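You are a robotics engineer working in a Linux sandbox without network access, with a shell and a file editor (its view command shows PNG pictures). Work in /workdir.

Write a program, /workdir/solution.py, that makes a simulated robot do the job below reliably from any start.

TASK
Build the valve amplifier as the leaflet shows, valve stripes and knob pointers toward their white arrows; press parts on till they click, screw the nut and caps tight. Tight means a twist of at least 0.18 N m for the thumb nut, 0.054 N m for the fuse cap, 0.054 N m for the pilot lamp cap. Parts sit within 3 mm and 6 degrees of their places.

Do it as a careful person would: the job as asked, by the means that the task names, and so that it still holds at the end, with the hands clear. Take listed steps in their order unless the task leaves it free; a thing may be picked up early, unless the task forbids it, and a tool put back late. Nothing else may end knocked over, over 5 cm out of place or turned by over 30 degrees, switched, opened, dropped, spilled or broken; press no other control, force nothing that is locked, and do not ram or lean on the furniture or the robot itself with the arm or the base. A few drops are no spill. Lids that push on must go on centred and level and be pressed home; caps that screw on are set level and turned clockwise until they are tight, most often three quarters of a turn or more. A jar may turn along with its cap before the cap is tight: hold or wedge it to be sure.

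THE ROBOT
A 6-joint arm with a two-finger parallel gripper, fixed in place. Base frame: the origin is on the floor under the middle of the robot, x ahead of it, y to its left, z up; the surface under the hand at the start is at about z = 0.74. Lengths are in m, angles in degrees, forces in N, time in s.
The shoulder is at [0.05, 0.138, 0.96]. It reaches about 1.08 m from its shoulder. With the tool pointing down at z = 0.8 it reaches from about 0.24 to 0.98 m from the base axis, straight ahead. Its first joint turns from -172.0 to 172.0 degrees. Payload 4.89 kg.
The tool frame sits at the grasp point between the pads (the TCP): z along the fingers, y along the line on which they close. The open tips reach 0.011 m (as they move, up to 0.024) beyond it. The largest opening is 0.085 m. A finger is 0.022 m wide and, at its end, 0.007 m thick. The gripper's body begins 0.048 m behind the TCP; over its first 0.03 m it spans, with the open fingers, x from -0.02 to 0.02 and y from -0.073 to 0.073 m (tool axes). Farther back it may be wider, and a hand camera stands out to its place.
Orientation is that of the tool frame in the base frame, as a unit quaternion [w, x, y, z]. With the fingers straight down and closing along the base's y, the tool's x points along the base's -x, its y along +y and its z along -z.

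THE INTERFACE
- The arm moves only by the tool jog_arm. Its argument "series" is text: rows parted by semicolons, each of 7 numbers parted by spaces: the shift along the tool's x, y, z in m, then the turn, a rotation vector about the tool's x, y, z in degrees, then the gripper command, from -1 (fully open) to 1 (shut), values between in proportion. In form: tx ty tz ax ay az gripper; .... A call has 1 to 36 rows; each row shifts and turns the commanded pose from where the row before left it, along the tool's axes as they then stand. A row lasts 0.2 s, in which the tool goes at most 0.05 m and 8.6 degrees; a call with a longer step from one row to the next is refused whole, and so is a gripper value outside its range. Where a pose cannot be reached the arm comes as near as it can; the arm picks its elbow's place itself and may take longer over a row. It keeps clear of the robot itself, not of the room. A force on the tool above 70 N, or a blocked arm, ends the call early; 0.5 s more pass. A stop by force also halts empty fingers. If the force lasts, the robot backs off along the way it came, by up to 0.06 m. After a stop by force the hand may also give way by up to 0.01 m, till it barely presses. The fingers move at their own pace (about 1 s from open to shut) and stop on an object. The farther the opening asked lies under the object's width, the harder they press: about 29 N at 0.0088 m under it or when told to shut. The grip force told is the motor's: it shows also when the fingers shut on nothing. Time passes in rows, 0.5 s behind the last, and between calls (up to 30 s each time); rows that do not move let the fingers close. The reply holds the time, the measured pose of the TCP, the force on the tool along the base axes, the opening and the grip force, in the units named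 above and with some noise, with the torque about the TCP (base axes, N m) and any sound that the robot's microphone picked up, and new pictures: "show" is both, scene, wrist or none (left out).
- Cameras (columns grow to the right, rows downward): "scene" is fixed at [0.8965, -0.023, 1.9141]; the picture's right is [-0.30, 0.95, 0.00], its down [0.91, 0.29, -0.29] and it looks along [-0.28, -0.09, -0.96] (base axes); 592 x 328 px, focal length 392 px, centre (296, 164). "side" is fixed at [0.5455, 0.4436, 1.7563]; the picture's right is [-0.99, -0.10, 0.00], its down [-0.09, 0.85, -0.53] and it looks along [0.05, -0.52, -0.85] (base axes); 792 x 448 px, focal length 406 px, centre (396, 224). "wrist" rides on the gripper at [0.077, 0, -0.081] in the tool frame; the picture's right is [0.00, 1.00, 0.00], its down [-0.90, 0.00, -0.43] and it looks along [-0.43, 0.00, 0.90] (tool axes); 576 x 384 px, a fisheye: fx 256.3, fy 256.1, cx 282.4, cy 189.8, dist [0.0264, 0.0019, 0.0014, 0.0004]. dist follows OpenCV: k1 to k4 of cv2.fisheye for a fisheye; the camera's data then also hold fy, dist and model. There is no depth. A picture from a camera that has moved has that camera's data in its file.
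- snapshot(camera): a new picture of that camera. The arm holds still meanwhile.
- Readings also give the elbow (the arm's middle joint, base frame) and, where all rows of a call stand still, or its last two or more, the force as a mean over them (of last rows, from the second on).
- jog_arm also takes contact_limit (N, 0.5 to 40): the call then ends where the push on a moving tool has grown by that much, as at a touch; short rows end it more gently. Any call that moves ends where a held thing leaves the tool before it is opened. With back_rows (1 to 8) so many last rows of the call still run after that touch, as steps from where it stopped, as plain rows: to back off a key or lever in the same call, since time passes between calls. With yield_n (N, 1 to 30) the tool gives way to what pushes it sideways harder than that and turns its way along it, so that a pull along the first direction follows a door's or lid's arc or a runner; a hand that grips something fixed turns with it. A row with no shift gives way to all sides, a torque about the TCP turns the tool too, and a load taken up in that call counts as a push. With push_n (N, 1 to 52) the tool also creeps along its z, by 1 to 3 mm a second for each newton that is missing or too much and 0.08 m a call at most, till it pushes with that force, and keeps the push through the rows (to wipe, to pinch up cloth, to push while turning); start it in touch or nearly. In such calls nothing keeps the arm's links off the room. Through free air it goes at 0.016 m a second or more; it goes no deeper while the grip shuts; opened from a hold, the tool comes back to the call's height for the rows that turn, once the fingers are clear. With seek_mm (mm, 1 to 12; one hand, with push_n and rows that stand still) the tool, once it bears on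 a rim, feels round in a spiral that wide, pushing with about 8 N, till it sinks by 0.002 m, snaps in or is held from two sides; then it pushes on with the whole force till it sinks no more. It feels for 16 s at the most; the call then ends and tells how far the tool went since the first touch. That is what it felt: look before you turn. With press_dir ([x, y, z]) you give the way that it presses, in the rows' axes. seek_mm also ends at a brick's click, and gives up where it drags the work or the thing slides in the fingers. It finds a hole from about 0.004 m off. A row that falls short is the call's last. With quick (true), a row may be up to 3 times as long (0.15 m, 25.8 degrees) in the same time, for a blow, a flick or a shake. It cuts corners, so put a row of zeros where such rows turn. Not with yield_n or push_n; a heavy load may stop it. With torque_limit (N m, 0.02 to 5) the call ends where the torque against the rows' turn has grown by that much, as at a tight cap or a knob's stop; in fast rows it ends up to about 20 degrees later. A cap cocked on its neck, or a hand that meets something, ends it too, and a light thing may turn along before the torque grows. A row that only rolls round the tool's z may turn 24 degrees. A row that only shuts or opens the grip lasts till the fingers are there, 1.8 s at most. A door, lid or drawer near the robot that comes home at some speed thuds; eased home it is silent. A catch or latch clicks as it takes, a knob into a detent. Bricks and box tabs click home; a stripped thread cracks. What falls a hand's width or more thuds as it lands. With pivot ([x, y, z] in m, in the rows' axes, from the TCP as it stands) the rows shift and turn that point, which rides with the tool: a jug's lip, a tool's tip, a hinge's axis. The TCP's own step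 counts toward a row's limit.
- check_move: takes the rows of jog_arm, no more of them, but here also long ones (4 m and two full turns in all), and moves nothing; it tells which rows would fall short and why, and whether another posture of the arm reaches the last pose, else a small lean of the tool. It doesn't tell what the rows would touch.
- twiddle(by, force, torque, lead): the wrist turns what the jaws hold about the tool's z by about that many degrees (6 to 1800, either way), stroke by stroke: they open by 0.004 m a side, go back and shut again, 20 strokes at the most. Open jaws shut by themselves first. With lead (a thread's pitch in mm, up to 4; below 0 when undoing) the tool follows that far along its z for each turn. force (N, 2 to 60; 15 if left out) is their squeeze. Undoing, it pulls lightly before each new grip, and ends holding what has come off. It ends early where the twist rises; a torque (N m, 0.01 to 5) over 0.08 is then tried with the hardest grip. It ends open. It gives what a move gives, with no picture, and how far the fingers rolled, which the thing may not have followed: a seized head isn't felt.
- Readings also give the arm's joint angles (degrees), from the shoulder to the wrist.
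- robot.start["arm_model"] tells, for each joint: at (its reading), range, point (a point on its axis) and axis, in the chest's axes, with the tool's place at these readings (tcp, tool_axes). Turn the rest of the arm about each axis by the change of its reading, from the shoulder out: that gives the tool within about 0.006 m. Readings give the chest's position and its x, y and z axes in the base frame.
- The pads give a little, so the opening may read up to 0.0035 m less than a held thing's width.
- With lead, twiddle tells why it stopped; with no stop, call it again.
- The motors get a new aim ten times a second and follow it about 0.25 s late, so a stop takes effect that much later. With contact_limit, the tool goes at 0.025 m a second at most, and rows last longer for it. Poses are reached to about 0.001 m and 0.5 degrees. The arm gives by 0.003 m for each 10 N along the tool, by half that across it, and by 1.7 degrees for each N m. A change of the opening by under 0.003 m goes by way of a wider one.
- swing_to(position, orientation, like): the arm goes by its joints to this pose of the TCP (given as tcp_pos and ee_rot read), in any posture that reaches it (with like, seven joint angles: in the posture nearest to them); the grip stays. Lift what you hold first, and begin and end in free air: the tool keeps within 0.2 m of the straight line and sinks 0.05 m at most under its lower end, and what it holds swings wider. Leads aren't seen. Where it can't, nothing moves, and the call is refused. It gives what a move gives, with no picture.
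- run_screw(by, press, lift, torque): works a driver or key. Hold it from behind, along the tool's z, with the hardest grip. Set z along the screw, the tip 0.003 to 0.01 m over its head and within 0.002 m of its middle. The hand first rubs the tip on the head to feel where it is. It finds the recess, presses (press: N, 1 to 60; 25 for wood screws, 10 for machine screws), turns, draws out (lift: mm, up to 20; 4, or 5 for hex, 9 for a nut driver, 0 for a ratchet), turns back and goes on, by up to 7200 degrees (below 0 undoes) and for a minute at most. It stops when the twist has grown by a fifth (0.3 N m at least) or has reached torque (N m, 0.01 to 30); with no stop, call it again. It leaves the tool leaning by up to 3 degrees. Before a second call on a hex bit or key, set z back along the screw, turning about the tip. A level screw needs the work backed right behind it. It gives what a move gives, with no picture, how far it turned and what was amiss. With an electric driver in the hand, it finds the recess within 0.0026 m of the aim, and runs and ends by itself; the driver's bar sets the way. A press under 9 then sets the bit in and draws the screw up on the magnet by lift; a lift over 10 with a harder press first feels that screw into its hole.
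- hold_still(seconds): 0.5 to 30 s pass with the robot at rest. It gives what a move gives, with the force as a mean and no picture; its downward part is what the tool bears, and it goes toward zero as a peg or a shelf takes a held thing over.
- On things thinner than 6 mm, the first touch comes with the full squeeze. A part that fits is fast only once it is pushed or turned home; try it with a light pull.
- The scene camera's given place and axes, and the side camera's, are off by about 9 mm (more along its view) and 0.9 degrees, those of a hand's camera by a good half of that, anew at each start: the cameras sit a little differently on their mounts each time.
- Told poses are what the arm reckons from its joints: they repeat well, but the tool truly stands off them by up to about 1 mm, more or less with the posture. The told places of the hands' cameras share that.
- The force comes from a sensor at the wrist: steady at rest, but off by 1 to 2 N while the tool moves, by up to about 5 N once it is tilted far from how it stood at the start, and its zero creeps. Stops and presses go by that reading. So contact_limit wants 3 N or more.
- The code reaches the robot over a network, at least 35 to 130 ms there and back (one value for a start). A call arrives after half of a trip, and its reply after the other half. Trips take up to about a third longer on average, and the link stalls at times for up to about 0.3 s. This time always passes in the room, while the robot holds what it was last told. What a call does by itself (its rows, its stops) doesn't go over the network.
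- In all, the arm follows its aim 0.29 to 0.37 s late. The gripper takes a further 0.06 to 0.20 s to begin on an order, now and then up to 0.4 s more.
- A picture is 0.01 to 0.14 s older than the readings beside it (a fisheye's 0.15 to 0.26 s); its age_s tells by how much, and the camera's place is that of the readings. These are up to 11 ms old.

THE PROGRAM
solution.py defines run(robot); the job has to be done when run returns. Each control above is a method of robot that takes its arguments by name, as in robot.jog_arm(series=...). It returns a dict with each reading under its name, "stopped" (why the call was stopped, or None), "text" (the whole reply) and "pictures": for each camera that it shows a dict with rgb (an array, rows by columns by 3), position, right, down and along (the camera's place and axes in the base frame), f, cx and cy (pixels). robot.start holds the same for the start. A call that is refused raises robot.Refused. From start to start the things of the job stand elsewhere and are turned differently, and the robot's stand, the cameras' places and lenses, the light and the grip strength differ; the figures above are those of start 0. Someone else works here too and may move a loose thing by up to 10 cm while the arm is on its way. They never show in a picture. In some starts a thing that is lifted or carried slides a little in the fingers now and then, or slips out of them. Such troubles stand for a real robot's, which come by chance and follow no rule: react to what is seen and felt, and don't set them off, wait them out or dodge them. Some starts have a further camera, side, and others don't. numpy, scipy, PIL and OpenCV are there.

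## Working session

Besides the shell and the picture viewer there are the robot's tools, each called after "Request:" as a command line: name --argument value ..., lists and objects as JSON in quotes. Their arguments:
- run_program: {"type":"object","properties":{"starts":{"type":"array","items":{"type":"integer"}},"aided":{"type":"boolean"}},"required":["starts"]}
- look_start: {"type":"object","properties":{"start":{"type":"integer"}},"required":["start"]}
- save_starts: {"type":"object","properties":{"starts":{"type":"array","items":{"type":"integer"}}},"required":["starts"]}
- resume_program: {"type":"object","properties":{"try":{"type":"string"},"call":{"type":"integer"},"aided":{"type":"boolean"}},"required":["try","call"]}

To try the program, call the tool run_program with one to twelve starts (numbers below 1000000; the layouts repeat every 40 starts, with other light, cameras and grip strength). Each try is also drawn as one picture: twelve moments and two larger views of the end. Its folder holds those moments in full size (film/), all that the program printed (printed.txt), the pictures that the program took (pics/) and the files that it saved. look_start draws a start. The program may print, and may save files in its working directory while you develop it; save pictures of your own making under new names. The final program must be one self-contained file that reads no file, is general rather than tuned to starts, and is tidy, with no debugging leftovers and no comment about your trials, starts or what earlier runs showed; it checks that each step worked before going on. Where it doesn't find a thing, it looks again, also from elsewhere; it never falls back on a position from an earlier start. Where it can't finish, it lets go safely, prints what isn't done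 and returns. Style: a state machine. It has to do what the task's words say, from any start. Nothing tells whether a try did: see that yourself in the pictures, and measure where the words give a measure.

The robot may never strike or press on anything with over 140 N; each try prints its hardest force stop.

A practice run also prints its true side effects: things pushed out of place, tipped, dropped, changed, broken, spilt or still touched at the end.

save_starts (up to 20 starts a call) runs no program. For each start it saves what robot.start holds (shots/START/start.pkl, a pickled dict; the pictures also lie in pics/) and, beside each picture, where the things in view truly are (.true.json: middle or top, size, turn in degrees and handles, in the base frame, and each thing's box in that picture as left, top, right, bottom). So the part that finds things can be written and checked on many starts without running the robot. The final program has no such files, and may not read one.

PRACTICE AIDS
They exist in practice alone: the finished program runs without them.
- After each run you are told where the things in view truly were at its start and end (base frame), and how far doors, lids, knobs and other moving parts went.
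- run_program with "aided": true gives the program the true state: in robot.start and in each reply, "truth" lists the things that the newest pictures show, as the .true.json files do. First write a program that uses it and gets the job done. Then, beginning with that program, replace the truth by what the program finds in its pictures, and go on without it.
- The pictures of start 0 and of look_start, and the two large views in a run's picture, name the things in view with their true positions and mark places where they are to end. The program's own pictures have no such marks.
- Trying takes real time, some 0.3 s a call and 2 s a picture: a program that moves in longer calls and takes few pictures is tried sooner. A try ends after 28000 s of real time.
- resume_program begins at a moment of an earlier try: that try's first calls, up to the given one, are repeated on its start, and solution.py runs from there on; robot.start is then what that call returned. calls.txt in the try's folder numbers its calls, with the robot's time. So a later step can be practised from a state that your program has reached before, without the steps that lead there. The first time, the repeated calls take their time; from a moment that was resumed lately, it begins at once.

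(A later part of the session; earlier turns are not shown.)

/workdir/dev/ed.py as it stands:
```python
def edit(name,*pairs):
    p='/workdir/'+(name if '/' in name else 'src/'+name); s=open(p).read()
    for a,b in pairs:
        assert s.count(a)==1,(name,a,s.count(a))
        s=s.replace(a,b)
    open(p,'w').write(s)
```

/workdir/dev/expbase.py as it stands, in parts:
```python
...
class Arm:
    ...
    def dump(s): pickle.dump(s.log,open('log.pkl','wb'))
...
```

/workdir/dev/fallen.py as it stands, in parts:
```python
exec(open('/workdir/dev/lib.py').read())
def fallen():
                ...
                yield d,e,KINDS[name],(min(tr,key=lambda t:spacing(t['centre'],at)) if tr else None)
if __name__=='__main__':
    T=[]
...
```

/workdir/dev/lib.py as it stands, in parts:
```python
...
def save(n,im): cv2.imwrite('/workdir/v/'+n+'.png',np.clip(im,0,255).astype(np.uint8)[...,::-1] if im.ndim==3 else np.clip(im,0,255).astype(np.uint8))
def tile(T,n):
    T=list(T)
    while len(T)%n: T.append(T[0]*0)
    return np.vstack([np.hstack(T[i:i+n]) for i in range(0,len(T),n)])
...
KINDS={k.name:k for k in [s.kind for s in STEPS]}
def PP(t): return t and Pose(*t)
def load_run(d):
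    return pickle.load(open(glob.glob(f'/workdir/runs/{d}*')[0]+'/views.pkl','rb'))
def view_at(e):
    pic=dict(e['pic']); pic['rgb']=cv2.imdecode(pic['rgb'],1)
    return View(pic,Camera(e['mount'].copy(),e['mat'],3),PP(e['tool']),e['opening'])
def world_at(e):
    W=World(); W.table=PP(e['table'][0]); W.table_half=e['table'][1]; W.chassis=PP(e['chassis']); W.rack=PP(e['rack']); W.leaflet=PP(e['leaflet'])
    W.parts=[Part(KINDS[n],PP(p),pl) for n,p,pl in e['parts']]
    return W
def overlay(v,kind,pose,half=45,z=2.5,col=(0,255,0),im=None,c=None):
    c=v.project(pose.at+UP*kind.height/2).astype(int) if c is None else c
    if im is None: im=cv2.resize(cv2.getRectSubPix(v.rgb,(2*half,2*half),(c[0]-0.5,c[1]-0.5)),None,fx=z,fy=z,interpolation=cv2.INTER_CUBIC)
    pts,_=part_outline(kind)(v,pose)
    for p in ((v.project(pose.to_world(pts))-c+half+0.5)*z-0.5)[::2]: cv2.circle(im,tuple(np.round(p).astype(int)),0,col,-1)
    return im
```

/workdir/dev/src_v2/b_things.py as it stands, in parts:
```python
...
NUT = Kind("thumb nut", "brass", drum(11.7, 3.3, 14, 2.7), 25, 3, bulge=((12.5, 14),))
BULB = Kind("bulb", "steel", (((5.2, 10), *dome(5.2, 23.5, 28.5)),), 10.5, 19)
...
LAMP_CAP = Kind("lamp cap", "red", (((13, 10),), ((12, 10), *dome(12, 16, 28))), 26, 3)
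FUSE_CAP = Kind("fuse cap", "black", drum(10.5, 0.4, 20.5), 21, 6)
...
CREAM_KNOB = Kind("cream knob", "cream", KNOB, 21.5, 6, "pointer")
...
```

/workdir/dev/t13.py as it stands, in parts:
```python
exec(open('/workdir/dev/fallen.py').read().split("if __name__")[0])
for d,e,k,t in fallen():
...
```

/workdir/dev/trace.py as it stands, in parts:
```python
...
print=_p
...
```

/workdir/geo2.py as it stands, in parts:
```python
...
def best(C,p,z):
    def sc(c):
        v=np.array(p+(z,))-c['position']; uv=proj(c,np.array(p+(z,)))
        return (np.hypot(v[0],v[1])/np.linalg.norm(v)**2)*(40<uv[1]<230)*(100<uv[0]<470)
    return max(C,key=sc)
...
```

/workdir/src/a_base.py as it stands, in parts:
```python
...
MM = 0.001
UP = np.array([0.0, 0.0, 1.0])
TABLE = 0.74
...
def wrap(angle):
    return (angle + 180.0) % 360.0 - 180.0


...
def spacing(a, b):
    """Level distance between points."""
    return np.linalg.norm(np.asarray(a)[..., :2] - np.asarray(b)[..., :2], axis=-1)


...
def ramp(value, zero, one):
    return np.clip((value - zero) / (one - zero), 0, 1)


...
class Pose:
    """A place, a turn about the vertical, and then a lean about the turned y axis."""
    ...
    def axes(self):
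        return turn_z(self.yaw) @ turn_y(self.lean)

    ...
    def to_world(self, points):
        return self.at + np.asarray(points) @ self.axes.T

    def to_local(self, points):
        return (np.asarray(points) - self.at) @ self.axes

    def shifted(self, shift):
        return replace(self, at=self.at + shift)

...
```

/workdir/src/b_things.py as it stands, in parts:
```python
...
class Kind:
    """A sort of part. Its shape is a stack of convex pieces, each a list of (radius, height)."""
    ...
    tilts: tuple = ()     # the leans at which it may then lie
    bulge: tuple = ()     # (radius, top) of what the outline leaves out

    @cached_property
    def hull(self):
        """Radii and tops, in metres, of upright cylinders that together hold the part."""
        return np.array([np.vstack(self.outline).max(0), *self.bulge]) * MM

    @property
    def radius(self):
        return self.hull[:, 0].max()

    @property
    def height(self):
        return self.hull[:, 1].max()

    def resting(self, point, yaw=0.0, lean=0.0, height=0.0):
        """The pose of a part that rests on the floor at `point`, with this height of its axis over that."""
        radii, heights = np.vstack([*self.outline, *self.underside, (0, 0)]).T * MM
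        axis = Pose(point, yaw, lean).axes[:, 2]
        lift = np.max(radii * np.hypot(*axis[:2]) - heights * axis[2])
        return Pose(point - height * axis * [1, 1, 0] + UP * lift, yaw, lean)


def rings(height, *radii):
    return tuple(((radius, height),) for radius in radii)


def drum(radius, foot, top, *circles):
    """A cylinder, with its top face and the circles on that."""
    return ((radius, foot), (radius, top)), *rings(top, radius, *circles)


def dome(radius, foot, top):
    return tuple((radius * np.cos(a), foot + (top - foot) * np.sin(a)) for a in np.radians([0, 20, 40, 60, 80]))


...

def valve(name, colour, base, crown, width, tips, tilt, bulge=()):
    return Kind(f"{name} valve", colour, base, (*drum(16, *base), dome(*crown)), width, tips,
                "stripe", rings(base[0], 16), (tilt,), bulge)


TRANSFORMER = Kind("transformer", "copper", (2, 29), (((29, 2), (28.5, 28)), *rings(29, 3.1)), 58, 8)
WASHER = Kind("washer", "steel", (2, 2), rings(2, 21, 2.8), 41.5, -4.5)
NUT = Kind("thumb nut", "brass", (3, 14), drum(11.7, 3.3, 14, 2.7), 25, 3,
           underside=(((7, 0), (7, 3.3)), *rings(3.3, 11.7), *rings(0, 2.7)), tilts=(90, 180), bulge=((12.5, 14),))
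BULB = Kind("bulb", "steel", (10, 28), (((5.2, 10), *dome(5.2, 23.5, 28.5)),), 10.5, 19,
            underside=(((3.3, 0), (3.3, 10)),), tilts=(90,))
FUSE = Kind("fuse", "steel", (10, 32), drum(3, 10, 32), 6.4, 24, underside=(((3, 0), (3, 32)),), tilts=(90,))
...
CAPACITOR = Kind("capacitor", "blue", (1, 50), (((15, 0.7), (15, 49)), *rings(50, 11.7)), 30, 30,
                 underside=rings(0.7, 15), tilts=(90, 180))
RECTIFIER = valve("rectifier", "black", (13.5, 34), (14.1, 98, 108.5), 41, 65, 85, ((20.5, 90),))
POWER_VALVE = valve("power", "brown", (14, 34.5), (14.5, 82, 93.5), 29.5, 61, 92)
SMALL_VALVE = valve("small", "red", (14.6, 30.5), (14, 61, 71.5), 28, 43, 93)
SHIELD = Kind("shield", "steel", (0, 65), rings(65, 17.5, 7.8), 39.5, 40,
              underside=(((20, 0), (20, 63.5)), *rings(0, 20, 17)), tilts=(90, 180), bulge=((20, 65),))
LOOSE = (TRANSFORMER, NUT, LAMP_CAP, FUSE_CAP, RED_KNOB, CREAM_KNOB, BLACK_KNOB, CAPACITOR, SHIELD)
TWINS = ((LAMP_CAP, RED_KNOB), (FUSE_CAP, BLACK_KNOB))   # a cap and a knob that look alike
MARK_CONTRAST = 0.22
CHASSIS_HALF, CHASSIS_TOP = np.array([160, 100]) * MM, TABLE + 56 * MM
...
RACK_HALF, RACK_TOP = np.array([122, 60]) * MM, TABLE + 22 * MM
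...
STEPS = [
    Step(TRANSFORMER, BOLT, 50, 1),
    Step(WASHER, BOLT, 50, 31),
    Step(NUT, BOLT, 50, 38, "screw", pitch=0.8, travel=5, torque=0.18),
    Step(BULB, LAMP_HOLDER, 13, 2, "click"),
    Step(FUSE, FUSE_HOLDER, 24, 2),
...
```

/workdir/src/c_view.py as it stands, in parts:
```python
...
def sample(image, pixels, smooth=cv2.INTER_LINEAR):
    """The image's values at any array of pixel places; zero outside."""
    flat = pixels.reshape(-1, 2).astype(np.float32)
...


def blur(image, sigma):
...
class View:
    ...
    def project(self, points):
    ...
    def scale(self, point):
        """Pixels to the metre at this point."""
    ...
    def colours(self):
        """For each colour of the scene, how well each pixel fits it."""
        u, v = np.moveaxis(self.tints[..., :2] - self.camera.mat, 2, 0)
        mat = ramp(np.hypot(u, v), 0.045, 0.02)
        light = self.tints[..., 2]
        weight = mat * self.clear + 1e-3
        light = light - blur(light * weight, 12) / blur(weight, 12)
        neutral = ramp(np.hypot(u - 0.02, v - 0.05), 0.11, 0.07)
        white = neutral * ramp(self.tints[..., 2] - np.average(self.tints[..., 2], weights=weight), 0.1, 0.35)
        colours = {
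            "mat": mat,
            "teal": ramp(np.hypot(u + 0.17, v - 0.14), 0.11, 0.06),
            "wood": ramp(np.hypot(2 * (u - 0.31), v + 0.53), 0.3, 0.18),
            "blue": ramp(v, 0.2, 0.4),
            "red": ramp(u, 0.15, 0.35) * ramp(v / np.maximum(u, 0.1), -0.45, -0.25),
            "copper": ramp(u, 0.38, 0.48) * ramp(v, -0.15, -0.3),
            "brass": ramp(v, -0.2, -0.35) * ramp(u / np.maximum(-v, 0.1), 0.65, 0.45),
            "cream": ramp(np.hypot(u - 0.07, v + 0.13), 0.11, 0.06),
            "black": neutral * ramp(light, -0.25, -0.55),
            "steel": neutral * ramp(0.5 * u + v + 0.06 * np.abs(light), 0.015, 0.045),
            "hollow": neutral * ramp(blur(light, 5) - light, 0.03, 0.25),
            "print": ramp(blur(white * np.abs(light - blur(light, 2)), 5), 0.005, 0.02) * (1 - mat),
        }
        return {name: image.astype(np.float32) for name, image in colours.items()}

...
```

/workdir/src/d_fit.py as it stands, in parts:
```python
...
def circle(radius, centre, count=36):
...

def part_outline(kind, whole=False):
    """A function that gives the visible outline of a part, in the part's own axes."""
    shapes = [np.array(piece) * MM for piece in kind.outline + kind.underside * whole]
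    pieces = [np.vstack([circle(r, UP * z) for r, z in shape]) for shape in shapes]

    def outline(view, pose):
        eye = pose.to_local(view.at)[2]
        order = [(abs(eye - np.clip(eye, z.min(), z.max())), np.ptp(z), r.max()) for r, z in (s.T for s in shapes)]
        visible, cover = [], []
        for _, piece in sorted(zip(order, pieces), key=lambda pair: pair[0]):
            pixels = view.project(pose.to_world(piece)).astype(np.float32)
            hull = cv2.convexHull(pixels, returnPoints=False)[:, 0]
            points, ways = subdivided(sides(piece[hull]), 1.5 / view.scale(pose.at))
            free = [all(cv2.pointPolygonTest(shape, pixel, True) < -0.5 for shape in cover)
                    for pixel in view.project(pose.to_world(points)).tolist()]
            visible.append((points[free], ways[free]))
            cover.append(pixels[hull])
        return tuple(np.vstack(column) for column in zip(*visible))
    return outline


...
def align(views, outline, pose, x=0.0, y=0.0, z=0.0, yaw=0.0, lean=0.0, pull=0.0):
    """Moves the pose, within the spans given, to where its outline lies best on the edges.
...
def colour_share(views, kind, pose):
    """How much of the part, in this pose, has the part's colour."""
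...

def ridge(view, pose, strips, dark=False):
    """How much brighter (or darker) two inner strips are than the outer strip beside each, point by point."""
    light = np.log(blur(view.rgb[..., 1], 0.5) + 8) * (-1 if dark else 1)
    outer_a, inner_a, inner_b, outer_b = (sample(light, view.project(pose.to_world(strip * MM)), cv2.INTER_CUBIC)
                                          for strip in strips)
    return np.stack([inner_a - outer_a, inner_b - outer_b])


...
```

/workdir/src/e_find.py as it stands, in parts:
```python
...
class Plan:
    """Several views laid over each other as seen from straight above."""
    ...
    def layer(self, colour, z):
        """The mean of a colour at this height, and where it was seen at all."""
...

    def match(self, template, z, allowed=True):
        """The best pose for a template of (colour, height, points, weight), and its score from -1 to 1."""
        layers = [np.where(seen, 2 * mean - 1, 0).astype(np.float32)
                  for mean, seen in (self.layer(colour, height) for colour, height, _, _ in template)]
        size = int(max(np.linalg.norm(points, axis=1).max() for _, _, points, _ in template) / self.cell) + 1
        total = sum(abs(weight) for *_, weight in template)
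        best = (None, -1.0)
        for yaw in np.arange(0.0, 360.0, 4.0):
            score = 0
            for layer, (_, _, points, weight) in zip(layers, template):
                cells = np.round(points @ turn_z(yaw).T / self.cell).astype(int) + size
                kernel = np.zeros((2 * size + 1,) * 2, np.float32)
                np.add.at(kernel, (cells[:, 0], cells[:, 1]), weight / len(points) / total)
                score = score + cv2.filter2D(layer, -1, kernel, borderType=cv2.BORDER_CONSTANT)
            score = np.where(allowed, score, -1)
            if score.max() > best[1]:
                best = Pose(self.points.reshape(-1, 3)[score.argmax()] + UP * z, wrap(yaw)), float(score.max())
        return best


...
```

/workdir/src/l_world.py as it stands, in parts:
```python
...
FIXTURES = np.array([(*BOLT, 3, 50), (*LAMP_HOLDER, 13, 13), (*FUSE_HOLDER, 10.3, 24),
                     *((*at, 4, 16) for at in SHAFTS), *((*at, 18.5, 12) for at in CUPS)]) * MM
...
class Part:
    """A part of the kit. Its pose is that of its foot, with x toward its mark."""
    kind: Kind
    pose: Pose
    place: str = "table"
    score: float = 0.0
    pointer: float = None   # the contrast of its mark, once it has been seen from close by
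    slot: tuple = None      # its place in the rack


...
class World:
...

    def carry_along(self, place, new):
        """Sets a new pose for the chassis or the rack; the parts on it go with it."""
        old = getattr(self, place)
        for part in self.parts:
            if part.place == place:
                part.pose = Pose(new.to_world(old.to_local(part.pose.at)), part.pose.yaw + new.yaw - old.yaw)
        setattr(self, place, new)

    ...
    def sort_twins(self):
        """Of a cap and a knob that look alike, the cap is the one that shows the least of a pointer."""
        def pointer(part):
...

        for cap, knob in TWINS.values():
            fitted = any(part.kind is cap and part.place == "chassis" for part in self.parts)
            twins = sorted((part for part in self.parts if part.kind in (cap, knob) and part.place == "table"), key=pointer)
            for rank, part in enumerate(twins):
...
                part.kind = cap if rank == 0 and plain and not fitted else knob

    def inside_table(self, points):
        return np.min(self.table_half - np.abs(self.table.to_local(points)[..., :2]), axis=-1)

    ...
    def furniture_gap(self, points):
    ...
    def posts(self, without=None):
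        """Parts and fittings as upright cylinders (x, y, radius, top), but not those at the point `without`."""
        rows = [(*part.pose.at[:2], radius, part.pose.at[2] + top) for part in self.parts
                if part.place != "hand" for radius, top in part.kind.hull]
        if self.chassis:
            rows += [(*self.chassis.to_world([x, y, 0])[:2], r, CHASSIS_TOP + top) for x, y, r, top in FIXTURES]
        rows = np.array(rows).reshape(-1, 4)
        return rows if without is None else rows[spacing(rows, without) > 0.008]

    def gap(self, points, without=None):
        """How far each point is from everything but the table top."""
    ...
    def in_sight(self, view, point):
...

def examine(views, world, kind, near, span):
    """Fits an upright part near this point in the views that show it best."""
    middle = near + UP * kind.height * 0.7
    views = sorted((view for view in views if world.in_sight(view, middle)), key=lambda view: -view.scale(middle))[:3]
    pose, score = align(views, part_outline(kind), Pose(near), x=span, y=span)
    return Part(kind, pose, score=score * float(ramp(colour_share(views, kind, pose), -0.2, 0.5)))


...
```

```bash
cd /workdir && sed -i 's/valve("power", "brown"/valve("power", "copper"/' src/b_things.py && python3 - <<'E'
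exec(open('/workdir/dev/ed.py').read())
edit('l_world.py',
('''    place: str = "table"
    score: float = 0.0
    pointer: float = None   # the contrast of its mark, once it has been seen from close by
    slot: tuple = None      # its place in the rack
''','''    place: str = "loose"     # or the rack, the hand, or the chassis
    score: float = 0.0
    contrast: float = None   # that of its mark, once it has been seen from close by

    def point(self, share):
        """The point of its axis at this share of its height."""
        return self.pose.to_world(UP * self.kind.height * share)

    @property
    def posts(self):
        """Upright cylinders (x, y, radius, top) that together hold it."""
        if not self.pose.lean:
            return np.array([(*self.pose.at[:2], radius, self.pose.at[2] + top) for radius, top in self.kind.hull])
        radius, top = self.kind.radius, self.kind.radius * np.hypot(*self.pose.axes[:2, 2])
        return np.array([(x, y, radius, z + top) for x, y, z in map(self.point, np.linspace(0, 1, 7))])

    def overlaps(self, other):
        return bool((spacing(self.posts[:, None], other.posts) < self.posts[:, 2:3] + other.posts[:, 2]).any())
'''),
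('''        def pointer(part):
            return MARK_CONTRAST + (0.01 if part.kind.mark else -0.01) if part.pointer is None else part.pointer

        for cap, knob in TWINS.values():
            fitted = any(part.kind is cap and part.place == "chassis" for part in self.parts)
            twins = sorted((part for part in self.parts if part.kind in (cap, knob) and part.place == "table"), key=pointer)
            for rank, part in enumerate(twins):
                plain = len(twins) > 1 or part.pointer is None or part.pointer < MARK_CONTRAST
                part.kind = cap if rank == 0 and plain and not fitted else knob
''','''        def contrast(part):
            return MARK_CONTRAST + (0.01 if part.kind.mark else -0.01) if part.contrast is None else part.contrast

        for cap, knob in TWINS:
            twins = sorted((part for part in self.loose if part.kind in (cap, knob) and not part.pose.lean), key=contrast)
            wanted = not any(part.kind is cap and part not in twins for part in self.parts)
            for rank, part in enumerate(twins):
                plain = len(twins) > 1 or part.contrast is None or part.contrast < MARK_CONTRAST
                part.kind = cap if rank == 0 and plain and wanted else knob
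'''),
('''    def carry_along(self''','''    @property
    def loose(self):
        return [part for part in self.parts if part.place == "loose"]

    def carry_along(self'''),
('''    def inside_table(self''','''    def floor(self, points):
        """The height of what is under the points: the table, the rack or the chassis."""
        height = np.full(np.shape(points)[:-1], TABLE)
        for pose, half in ((self.chassis, CHASSIS_HALF), (self.rack, RACK_HALF)):
            height = np.where((np.abs(pose.to_local(points)[..., :2]) < half).all(-1), pose.at[2], height)
        return height

    def inside_table(self'''),
('''        rows = [(*part.pose.at[:2], radius, part.pose.at[2] + top) for part in self.parts
                if part.place != "hand" for radius, top in part.kind.hull]
        if self.chassis:
            rows += [(*self.chassis.to_world([x, y, 0])[:2], r, CHASSIS_TOP + top) for x, y, r, top in FIXTURES]
        rows = np.array(rows).reshape(-1, 4)
        return rows if without is None else rows[spacing(rows, without) > 0.008]
''','''        things = [(part.pose.at, part.posts) for part in self.parts if part.place != "hand"]
        for x, y, radius, top in FIXTURES if self.chassis else ():
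            at = self.chassis.to_world([x, y, top])
            things.append((at, [(*at[:2], radius, at[2])]))
        return np.vstack([np.zeros((0, 4)), *(rows for at, rows in things if without is None or spacing(at, without) > 0.008)])
'''),
)
s=open('/workdir/src/l_world.py').read()
a=s.index('def examine')
s=s[:a]+'''def examine(views, world, kind, near, **spans):
    """Fits a part near this pose in the views that show it best."""
    middle = near.to_world(UP * kind.height * 0.7)
    views = sorted((view for view in views if world.in_sight(view, middle)), key=lambda view: -view.scale(middle))[:3]
    pose, score = align(views, part_outline(kind, whole=bool(near.lean)), near, **spans)
    return Part(kind, pose, score=score * float(ramp(colour_share(views, kind, pose), -0.2, 0.5)))


def find_loose(views, world, centre, half):
    """All that looks like a loose part standing on the table, the likeliest first."""
    plan = Plan(views, centre, half, cell=0.004)
    free = (world.inside_table(plan.points) > 0.008) & (world.furniture_gap(plan.points + UP * (TABLE + 0.01)) > 0)
    found = []
    for kind in LOOSE:
        cues = [(kind.colour, 0.012, 0.6 * kind.radius)]
        if kind is CAPACITOR:
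            cues = [(kind.colour, 0.028, kind.radius)]
        if kind is SHIELD:
            cues = [(kind.colour, kind.height, 0.012), ("hollow", kind.height, 0.005)]
        span = 0.008 + 0.15 * kind.height
        found += [examine(views, world, kind, Pose(point + UP * TABLE), x=span, y=span)
                  for colour, height, size in cues for point in plan.spots(colour, TABLE + height, size, free)[:12]]
    kept = []
    for part in sorted(found, key=lambda part: -part.score):
        if not any(map(part.overlaps, kept)):
            kept.append(part)
    return kept


def examine_fallen(view, world, kind, middle):
    """The best fit of a part that may stand or lie in any way, with its coloured part near `middle`."""
    point, height = middle + UP * (world.floor(middle) - middle[2]), np.mean(kind.band) * MM
    span = 0.004 + 0.2 * np.ptp(kind.band) * MM
    fits = []
    for lean in (0, *kind.tilts):
        for yaw in np.arange(0.0, 360.0, 20.0) if lean % 180 else (0.0,):
            pose = kind.resting(point, yaw, lean, height)
            seen = pose.to_world(UP * height) - view.at
            pose = pose.shifted((middle - view.at) * seen[2] / (middle[2] - view.at[2]) - seen)
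            fits.append(examine([view], world, kind, pose, x=span, y=0.007, yaw=12 if lean % 180 else 0))
    return fits


def refresh(views, world, centre, half):
    """Brings the list of loose parts up to date with these views. Gives the doubtful finds."""
    for part in world.loose:
        showing = [view for view in views if world.in_sight(view, part.point(0.5))]
        bare = [sample(view.colours["mat"], view.project(circle(0.005, part.point(0.5)))).mean() > 0.8 for view in showing]
        if bare and all(bare) and examine(showing, world, part.kind, part.pose, x=0.005, y=0.005).score < 0.3:
            world.parts.remove(part)
    doubtful = []
    for found in find_loose(views, world, centre, half):
        same = next(filter(found.overlaps, world.loose), None)
        if found.score < 0.43:
            doubtful += [] if same else [found]
        elif not same:
            world.parts.append(found)
        elif same.kind in LOOSE and same.kind.colour == found.kind.colour and not same.pose.lean \\
                and spacing(same.pose.at, found.pose.at) > 0.004:
            same.pose, same.score = found.pose, found.score
    return doubtful
'''
open('/workdir/src/l_world.py','w').write(s)
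edit('e_find.py',('''    def match(self''','''    def spots(self, colour, z, size, allowed):
        """The places of patches of a colour with about this radius, the clearest first."""
        share = self.layer(colour, z)[0]
        response = blur(share, size / self.cell) - blur(share, 2.5 * size / self.cell)
        peaks = (response == ndimage.maximum_filter(response, 7)) & (response > 0.06) & allowed
        return self.points[peaks][np.argsort(-response[peaks])]

    def match(self'''))
edit('dev/lib.py',("Part(KINDS[n],PP(p),pl)","Part(KINDS[n],PP(p),{'table':'loose'}.get(pl,pl))"),("pts,_=part_outline(kind)(v,pose)","pts,_=part_outline(kind,bool(pose.lean))(v,pose)"),("c=v.project(pose.at+UP*kind.height/2)","c=v.project(pose.to_world(UP*kind.height/2))"))
E
cat > dev/t14.py <<'E'
exec(open('/workdir/dev/fallen.py').read().split("if __name__")[0])
T=[]; t0=time.time()
for d,e,k,t in fallen():
    if e['state']!='fallen2' or k in (TRANSFORMER,): continue
    v=view_at(e); W=world_at(e); c=np.array(t['centre']) if t else PP(e['part'][1]).at
    if c[2]<0.7: continue
    plan=Plan([v],c[:2],(0.05,0.05) if t else (0.15,0.15),cell=0.004); z=TABLE+min(k.radius,k.height)
    pts=plan.spots(k.colour,z,0.6*k.radius+0.002,W.gap(plan.points+UP*(TABLE+0.003))>0)[:2]
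    fits=sorted([f for p in pts for f in examine_fallen(v,W,k,p+UP*z)],key=lambda f:-f.score)
    if not fits: print(d,k.name,'none'); continue
    f=fits[0]; o=next((g for g in fits if g.pose.lean!=f.pose.lean or abs(wrap(g.pose.yaw-f.pose.yaw))>30),f)
    h=int(max(k.height,2*k.radius)*v.scale(f.pose.at)*0.7)+8
    im=cv2.resize(overlay(v,k,f.pose,half=h,z=90/h),(180,180))
    cv2.putText(im,f"{t and t['tilt']}:{f.pose.lean:.0f} {f.score:.2f} / {o.pose.lean:.0f} {o.score:.2f}",(2,12),0,0.42,(255,255,0),1)
    if t: cv2.putText(im,f"e{spacing(f.point(0.5),c)*1e3:.1f}",(2,174),0,0.42,(255,255,0),1)
    T.append((STEPS.index(next(s for s in STEPS if s.kind is k)),len(T),im))
save('a',tile([x[2] for x in sorted(T,key=lambda x:x[:2])],10)); print(len(T),time.time()-t0)
E
python3 dev/t14.py
```

```text
021_start2 fuse cap none
021_start2 capacitor none
021_start2 power valve none
021_start3 power valve none
021_start7 lamp cap none
021_start7 power valve none
021_start8 power valve none
59 63.24602007865906
```

View /workdir/v/a.png

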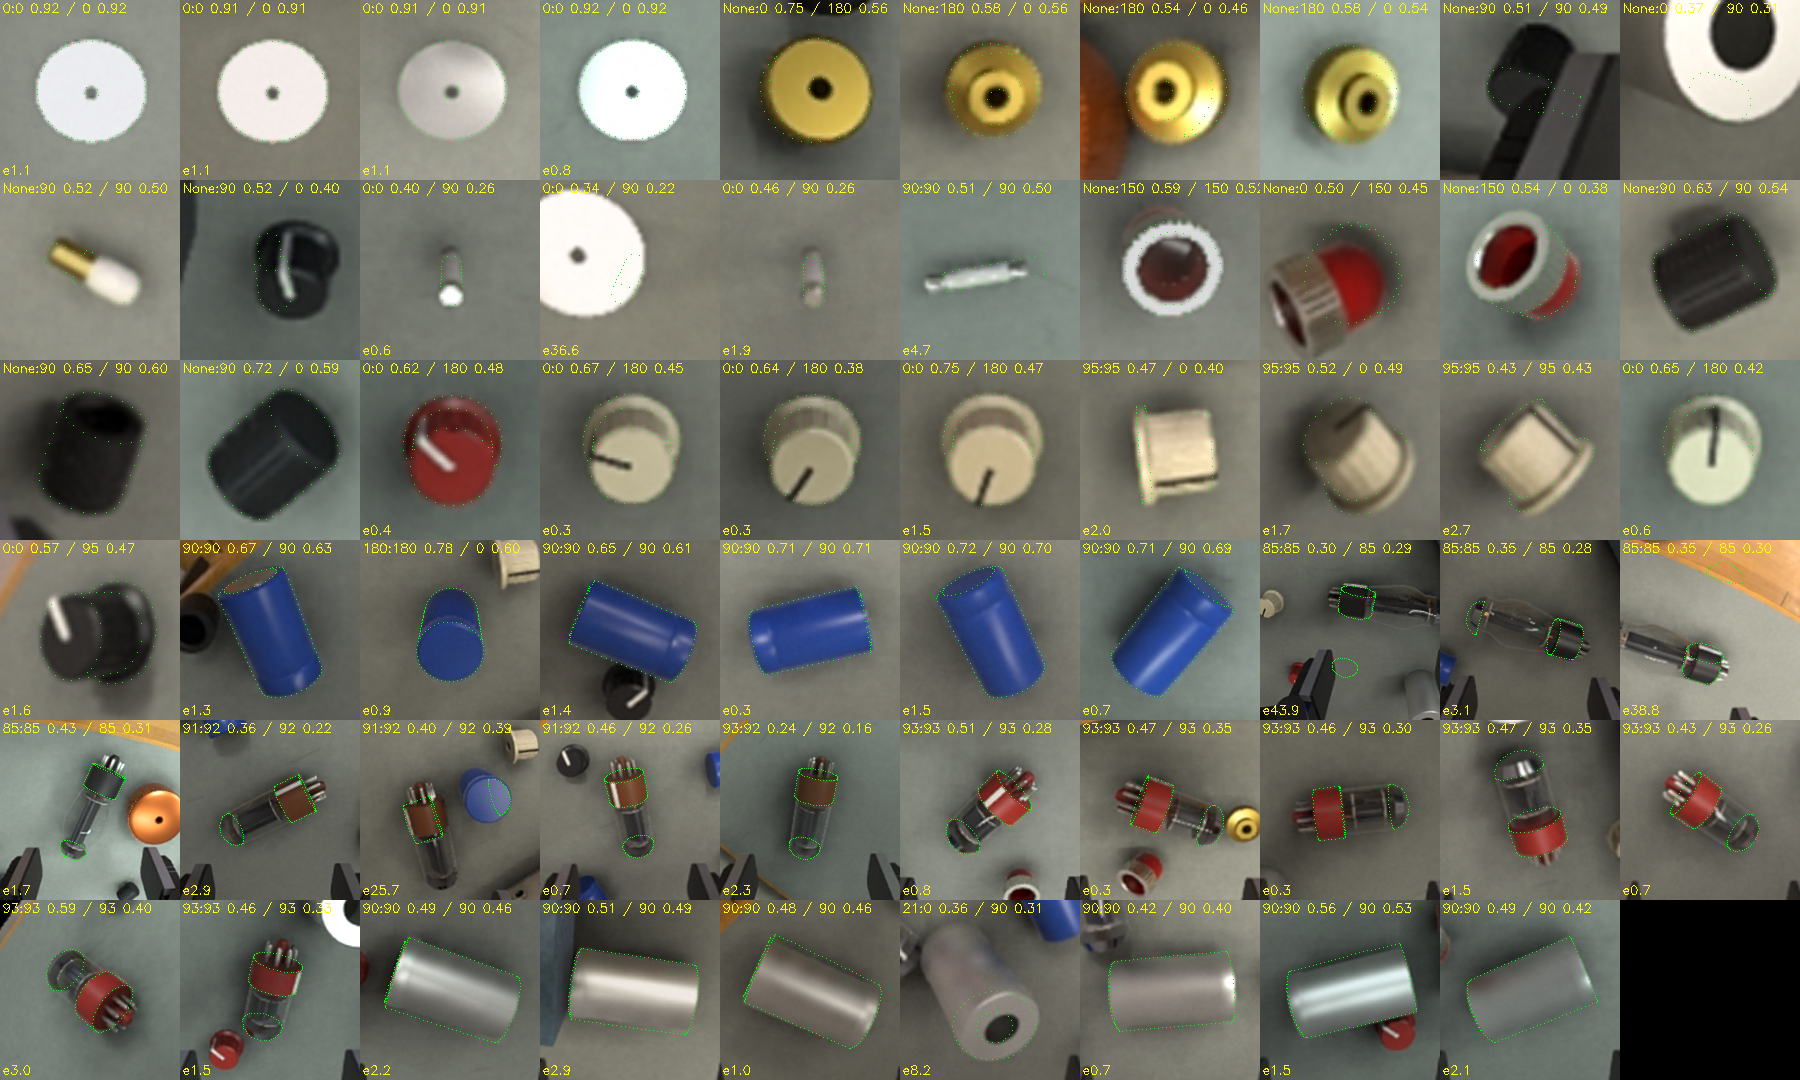

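```bash
cd /workdir && cat > dev/t15.py <<'E'
exec(open('/workdir/dev/fallen.py').read().split("if __name__")[0])
from scipy.optimize import minimize
data={}
for d,e,k,t in fallen():
    if k not in (NUT,LAMP_CAP,FUSE_CAP,CREAM_KNOB,BULB): continue
    if t and t['tilt']<10: continue
    v=view_at(e); W=world_at(e); c=np.array(t['centre']) if t else PP(e['part'][1]).at
    plan=Plan([v],c[:2],(0.05,0.05) if t else (0.2,0.2),cell=0.003); z=TABLE+min(k.radius,k.height)
    pts=plan.spots('brass' if k is BULB else k.colour,z,0.6*k.radius,W.gap(plan.points+UP*(TABLE+0.003))>0)[:2]
    fits=sorted([f for p in pts for f in examine_fallen(v,W,k,p+UP*z) if f.pose.lean],key=lambda f:-f.score)
    if fits and fits[0].score>0.42 and v.scale(fits[0].pose.at)>1050: data.setdefault(k.name,[]).append((d,e['n'],fits[0].pose))
pickle.dump({k:[(d,n,(p.at,p.yaw,p.lean)) for d,n,p in L] for k,L in data.items()},open('dev/t15.pkl','wb'))
T=[]; runs={d:load_run(d) for d in ('021_start2','021_start3','021_start7','021_start8')}
for n,L in data.items():
    for d,i,p in L:
        v=view_at(next(e for e in runs[d] if e['n']==i)); k=KINDS[n]; h=int(0.021*v.scale(p.at))
        T.append(cv2.resize(overlay(v,k,p,half=h,z=150/h),(300,300)))
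save('a',tile(T[:24],6)); print({k:len(v) for k,v in data.items()})
E
python3 dev/t15.py
```

```text
{'thumb nut': 4, 'lamp cap': 1, 'fuse cap': 2, 'cream knob': 2, 'bulb': 1}
```

View /workdir/v/a.png

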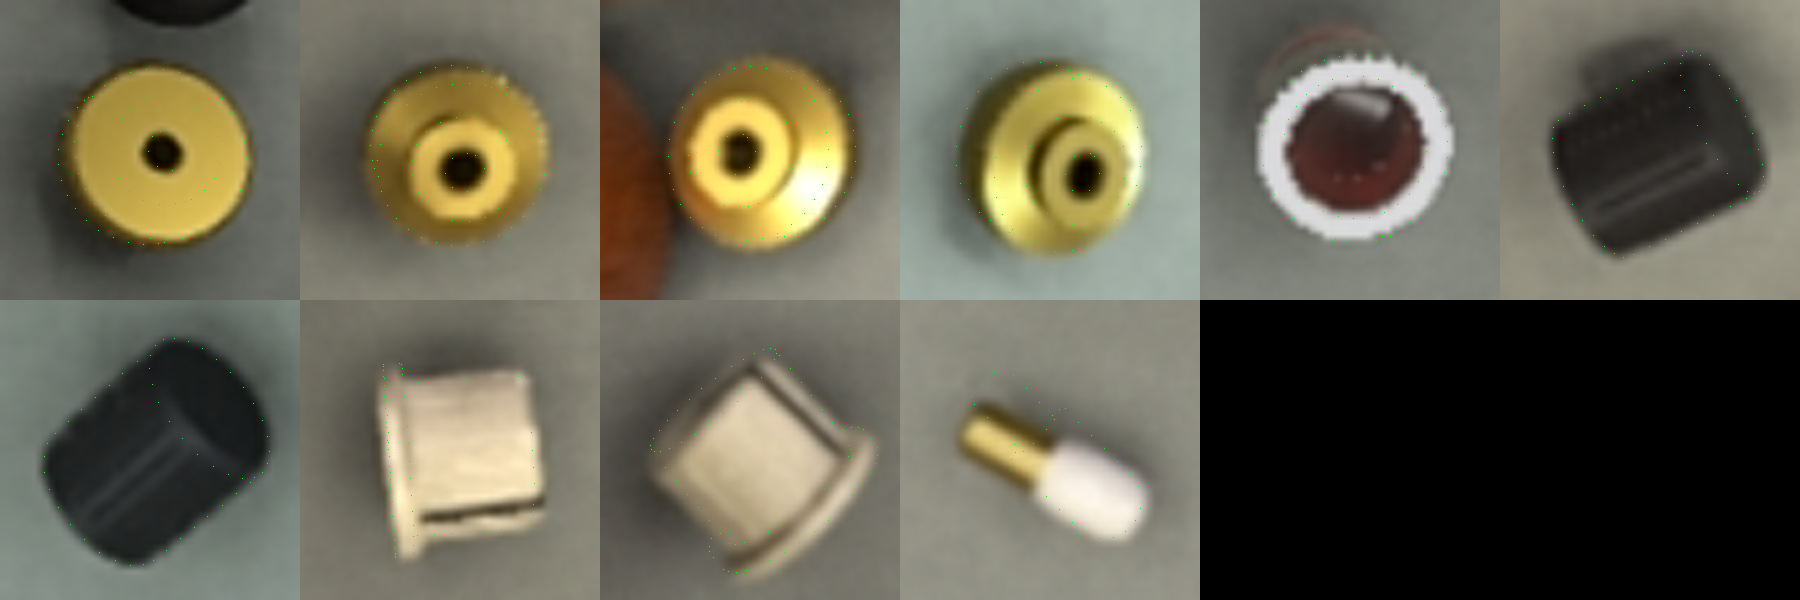

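```bash
cd /workdir && python3 - <<'E'
exec(open('/workdir/dev/ed.py').read())
edit('b_things.py',
('''def valve(name, colour, base, crown, width, tips, tilt, bulge=()):
    return Kind(f"{name} valve", colour, base, (*drum(16, *base), dome(*crown)), width, tips,
                "stripe", rings(base[0], 16), (tilt,), bulge)
''','''def valve(name, colour, base, crown, width, tips, tilt, bulge=()):
    pins, plate = ((9.5, 2), (9.5, base[0])), ((8, base[1]), (8, crown[1]))
    return Kind(f"{name} valve", colour, base, (*drum(16, *base), dome(*crown)), width, tips,
                "stripe", (pins, *rings(base[0], 16), plate), (tilt,), bulge)
'''),
('"power", "copper"','"power", "brown"'),
('underside=(((7, 0), (7, 3.3)), *rings(3.3, 11.7), *rings(0, 2.7))','underside=(((7, 0), (7, 3.3)), *rings(0, 7, 2.7))'),
('''BULB = Kind("bulb", "steel", (10, 28), (((5.2, 10), *dome(5.2, 23.5, 28.5)),), 10.5, 19,
            underside=(((3.3, 0), (3.3, 10)),), tilts=(90,))''','''BULB = Kind("bulb", "brass", (0, 13), (((5.2, 14), *dome(5.2, 24.5, 28.5)),), 10.5, 19,
            underside=(((4, 0), (4, 14)),), tilts=(87,))'''),
)
edit('c_view.py',('''            "brass":''','''            "brown": ramp(u, 0.15, 0.3) * ramp(np.abs(v / np.maximum(u, 0.1) + 0.66), 0.4, 0.2),
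            "brass":'''))
edit('d_fit.py',('''def ridge(''','''def snugness(view, kind, pose):
    """How much more stands out from the ground inside the part's silhouette than just outside it."""
    inside = np.zeros(view.rgb.shape[:2], np.uint8)
    for piece in solids(kind, whole=True):
        cv2.fillConvexPoly(inside, cv2.convexHull((16 * view.project(pose.to_world(piece))).astype(np.int32)), 1, shift=4)
    outside = cv2.dilate(inside, np.ones((7, 7))) - cv2.dilate(inside, np.ones((3, 3)))
    figure = 1 - np.max([view.colours[ground] for ground in ("mat", "teal", "wood")], axis=0)
    return cv2.mean(figure, inside)[0] - cv2.mean(figure * view.clear, outside)[0]


def ridge('''),
('''def part_outline(kind, whole=False):
    """A function that gives the visible outline of a part, in the part's own axes."""
    shapes = [np.array(piece) * MM for piece in kind.outline + kind.underside * whole]
    pieces = [np.vstack([circle(r, UP * z) for r, z in shape]) for shape in shapes]

    def outline(view, pose):
        eye = pose.to_local(view.at)[2]
        order = [(abs(eye - np.clip(eye, z.min(), z.max())), np.ptp(z), r.max()) for r, z in (s.T for s in shapes)]
        visible, cover = [], []
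        for _, piece in sorted(zip(order, pieces), key=lambda pair: pair[0]):
''','''def solids(kind, whole):
    """The corners of each convex piece of a part."""
    return [np.vstack([circle(r, UP * z) for r, z in piece]) * MM for piece in kind.outline + kind.underside * whole]


def part_outline(kind, whole=False):
    """A function that gives the visible outline of a part, in the part's own axes."""
    pieces = solids(kind, whole)

    def outline(view, pose):
        def nearness(piece):
            heights = piece[:, 2]
            return abs(eye - np.clip(eye, heights.min(), heights.max())), np.ptp(heights), piece[:, 0].max()

        eye, visible, cover = pose.to_local(view.at)[2], [], []
        for piece in sorted(pieces, key=nearness):
'''))
E
cat > dev/t14.py <<'E'
exec(open('/workdir/dev/fallen.py').read().split("if __name__")[0])
T=[]; t0=time.time(); state=sys.argv[1]
for d,e,k,t in fallen():
    if e['state']!=state or k in (TRANSFORMER,WASHER) or (state=='fallen' and e['tool'][0][2]<0.96): continue
    v=view_at(e); W=world_at(e); c=np.array(t['centre']) if t else PP(e['part'][1]).at
    if c[2]<0.7: continue
    plan=Plan([v],c[:2],(0.05,0.05) if t and state=='fallen2' else (0.2,0.2),cell=0.003); z=TABLE+min(k.radius,k.height)
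    pts=plan.spots(k.colour,z,0.6*k.radius,(W.gap(plan.points+UP*(TABLE+0.003))>0.004))[:3]
    fits=[f for p in pts for f in examine_fallen(v,W,k,p+UP*z)]
    for f in fits: f.edge=f.score; f.snug=snugness(v,k,f.pose); f.score=f.edge*ramp(f.snug,-0.3,0.8)
    fits.sort(key=lambda f:-f.score)
    if not fits: print(d,k.name,'none'); continue
    f=fits[0]; o=next((g for g in fits if g.pose.lean!=f.pose.lean or abs(wrap(g.pose.yaw-f.pose.yaw))>30),f)
    h=int(max(k.height,2*k.radius)*v.scale(f.pose.at)*0.7)+8
    im=cv2.resize(overlay(v,k,f.pose,half=h,z=90/h),(180,180)); p=((v.project(f.point(1))-v.project(f.point(.5)))*90/h+90).astype(int); cv2.circle(im,tuple(p),3,(255,0,255),-1)
    cv2.putText(im,f"{t and t['tilt']}:{f.pose.lean:.0f} {f.score:.2f} / {o.pose.lean:.0f} {o.score:.2f}",(2,12),0,0.42,(255,255,0),1)
    cv2.putText(im,f"{k.name[:4]} {f.edge:.2f} {f.snug:.2f}"+(f" e{spacing(f.point(0.5),c)*1e3:.1f}" if t else ''),(2,174),0,0.42,(255,255,0),1)
    T.append((STEPS.index(next(s for s in STEPS if s.kind is k)),len(T),im))
save('a',tile([x[2] for x in sorted(T,key=lambda x:x[:2])],10)); print(len(T),time.time()-t0)
E
python3 dev/t14.py fallen2
```

```text
021_start2 thumb nut none
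021_start2 capacitor none
021_start7 lamp cap none
59 82.04839158058167
```

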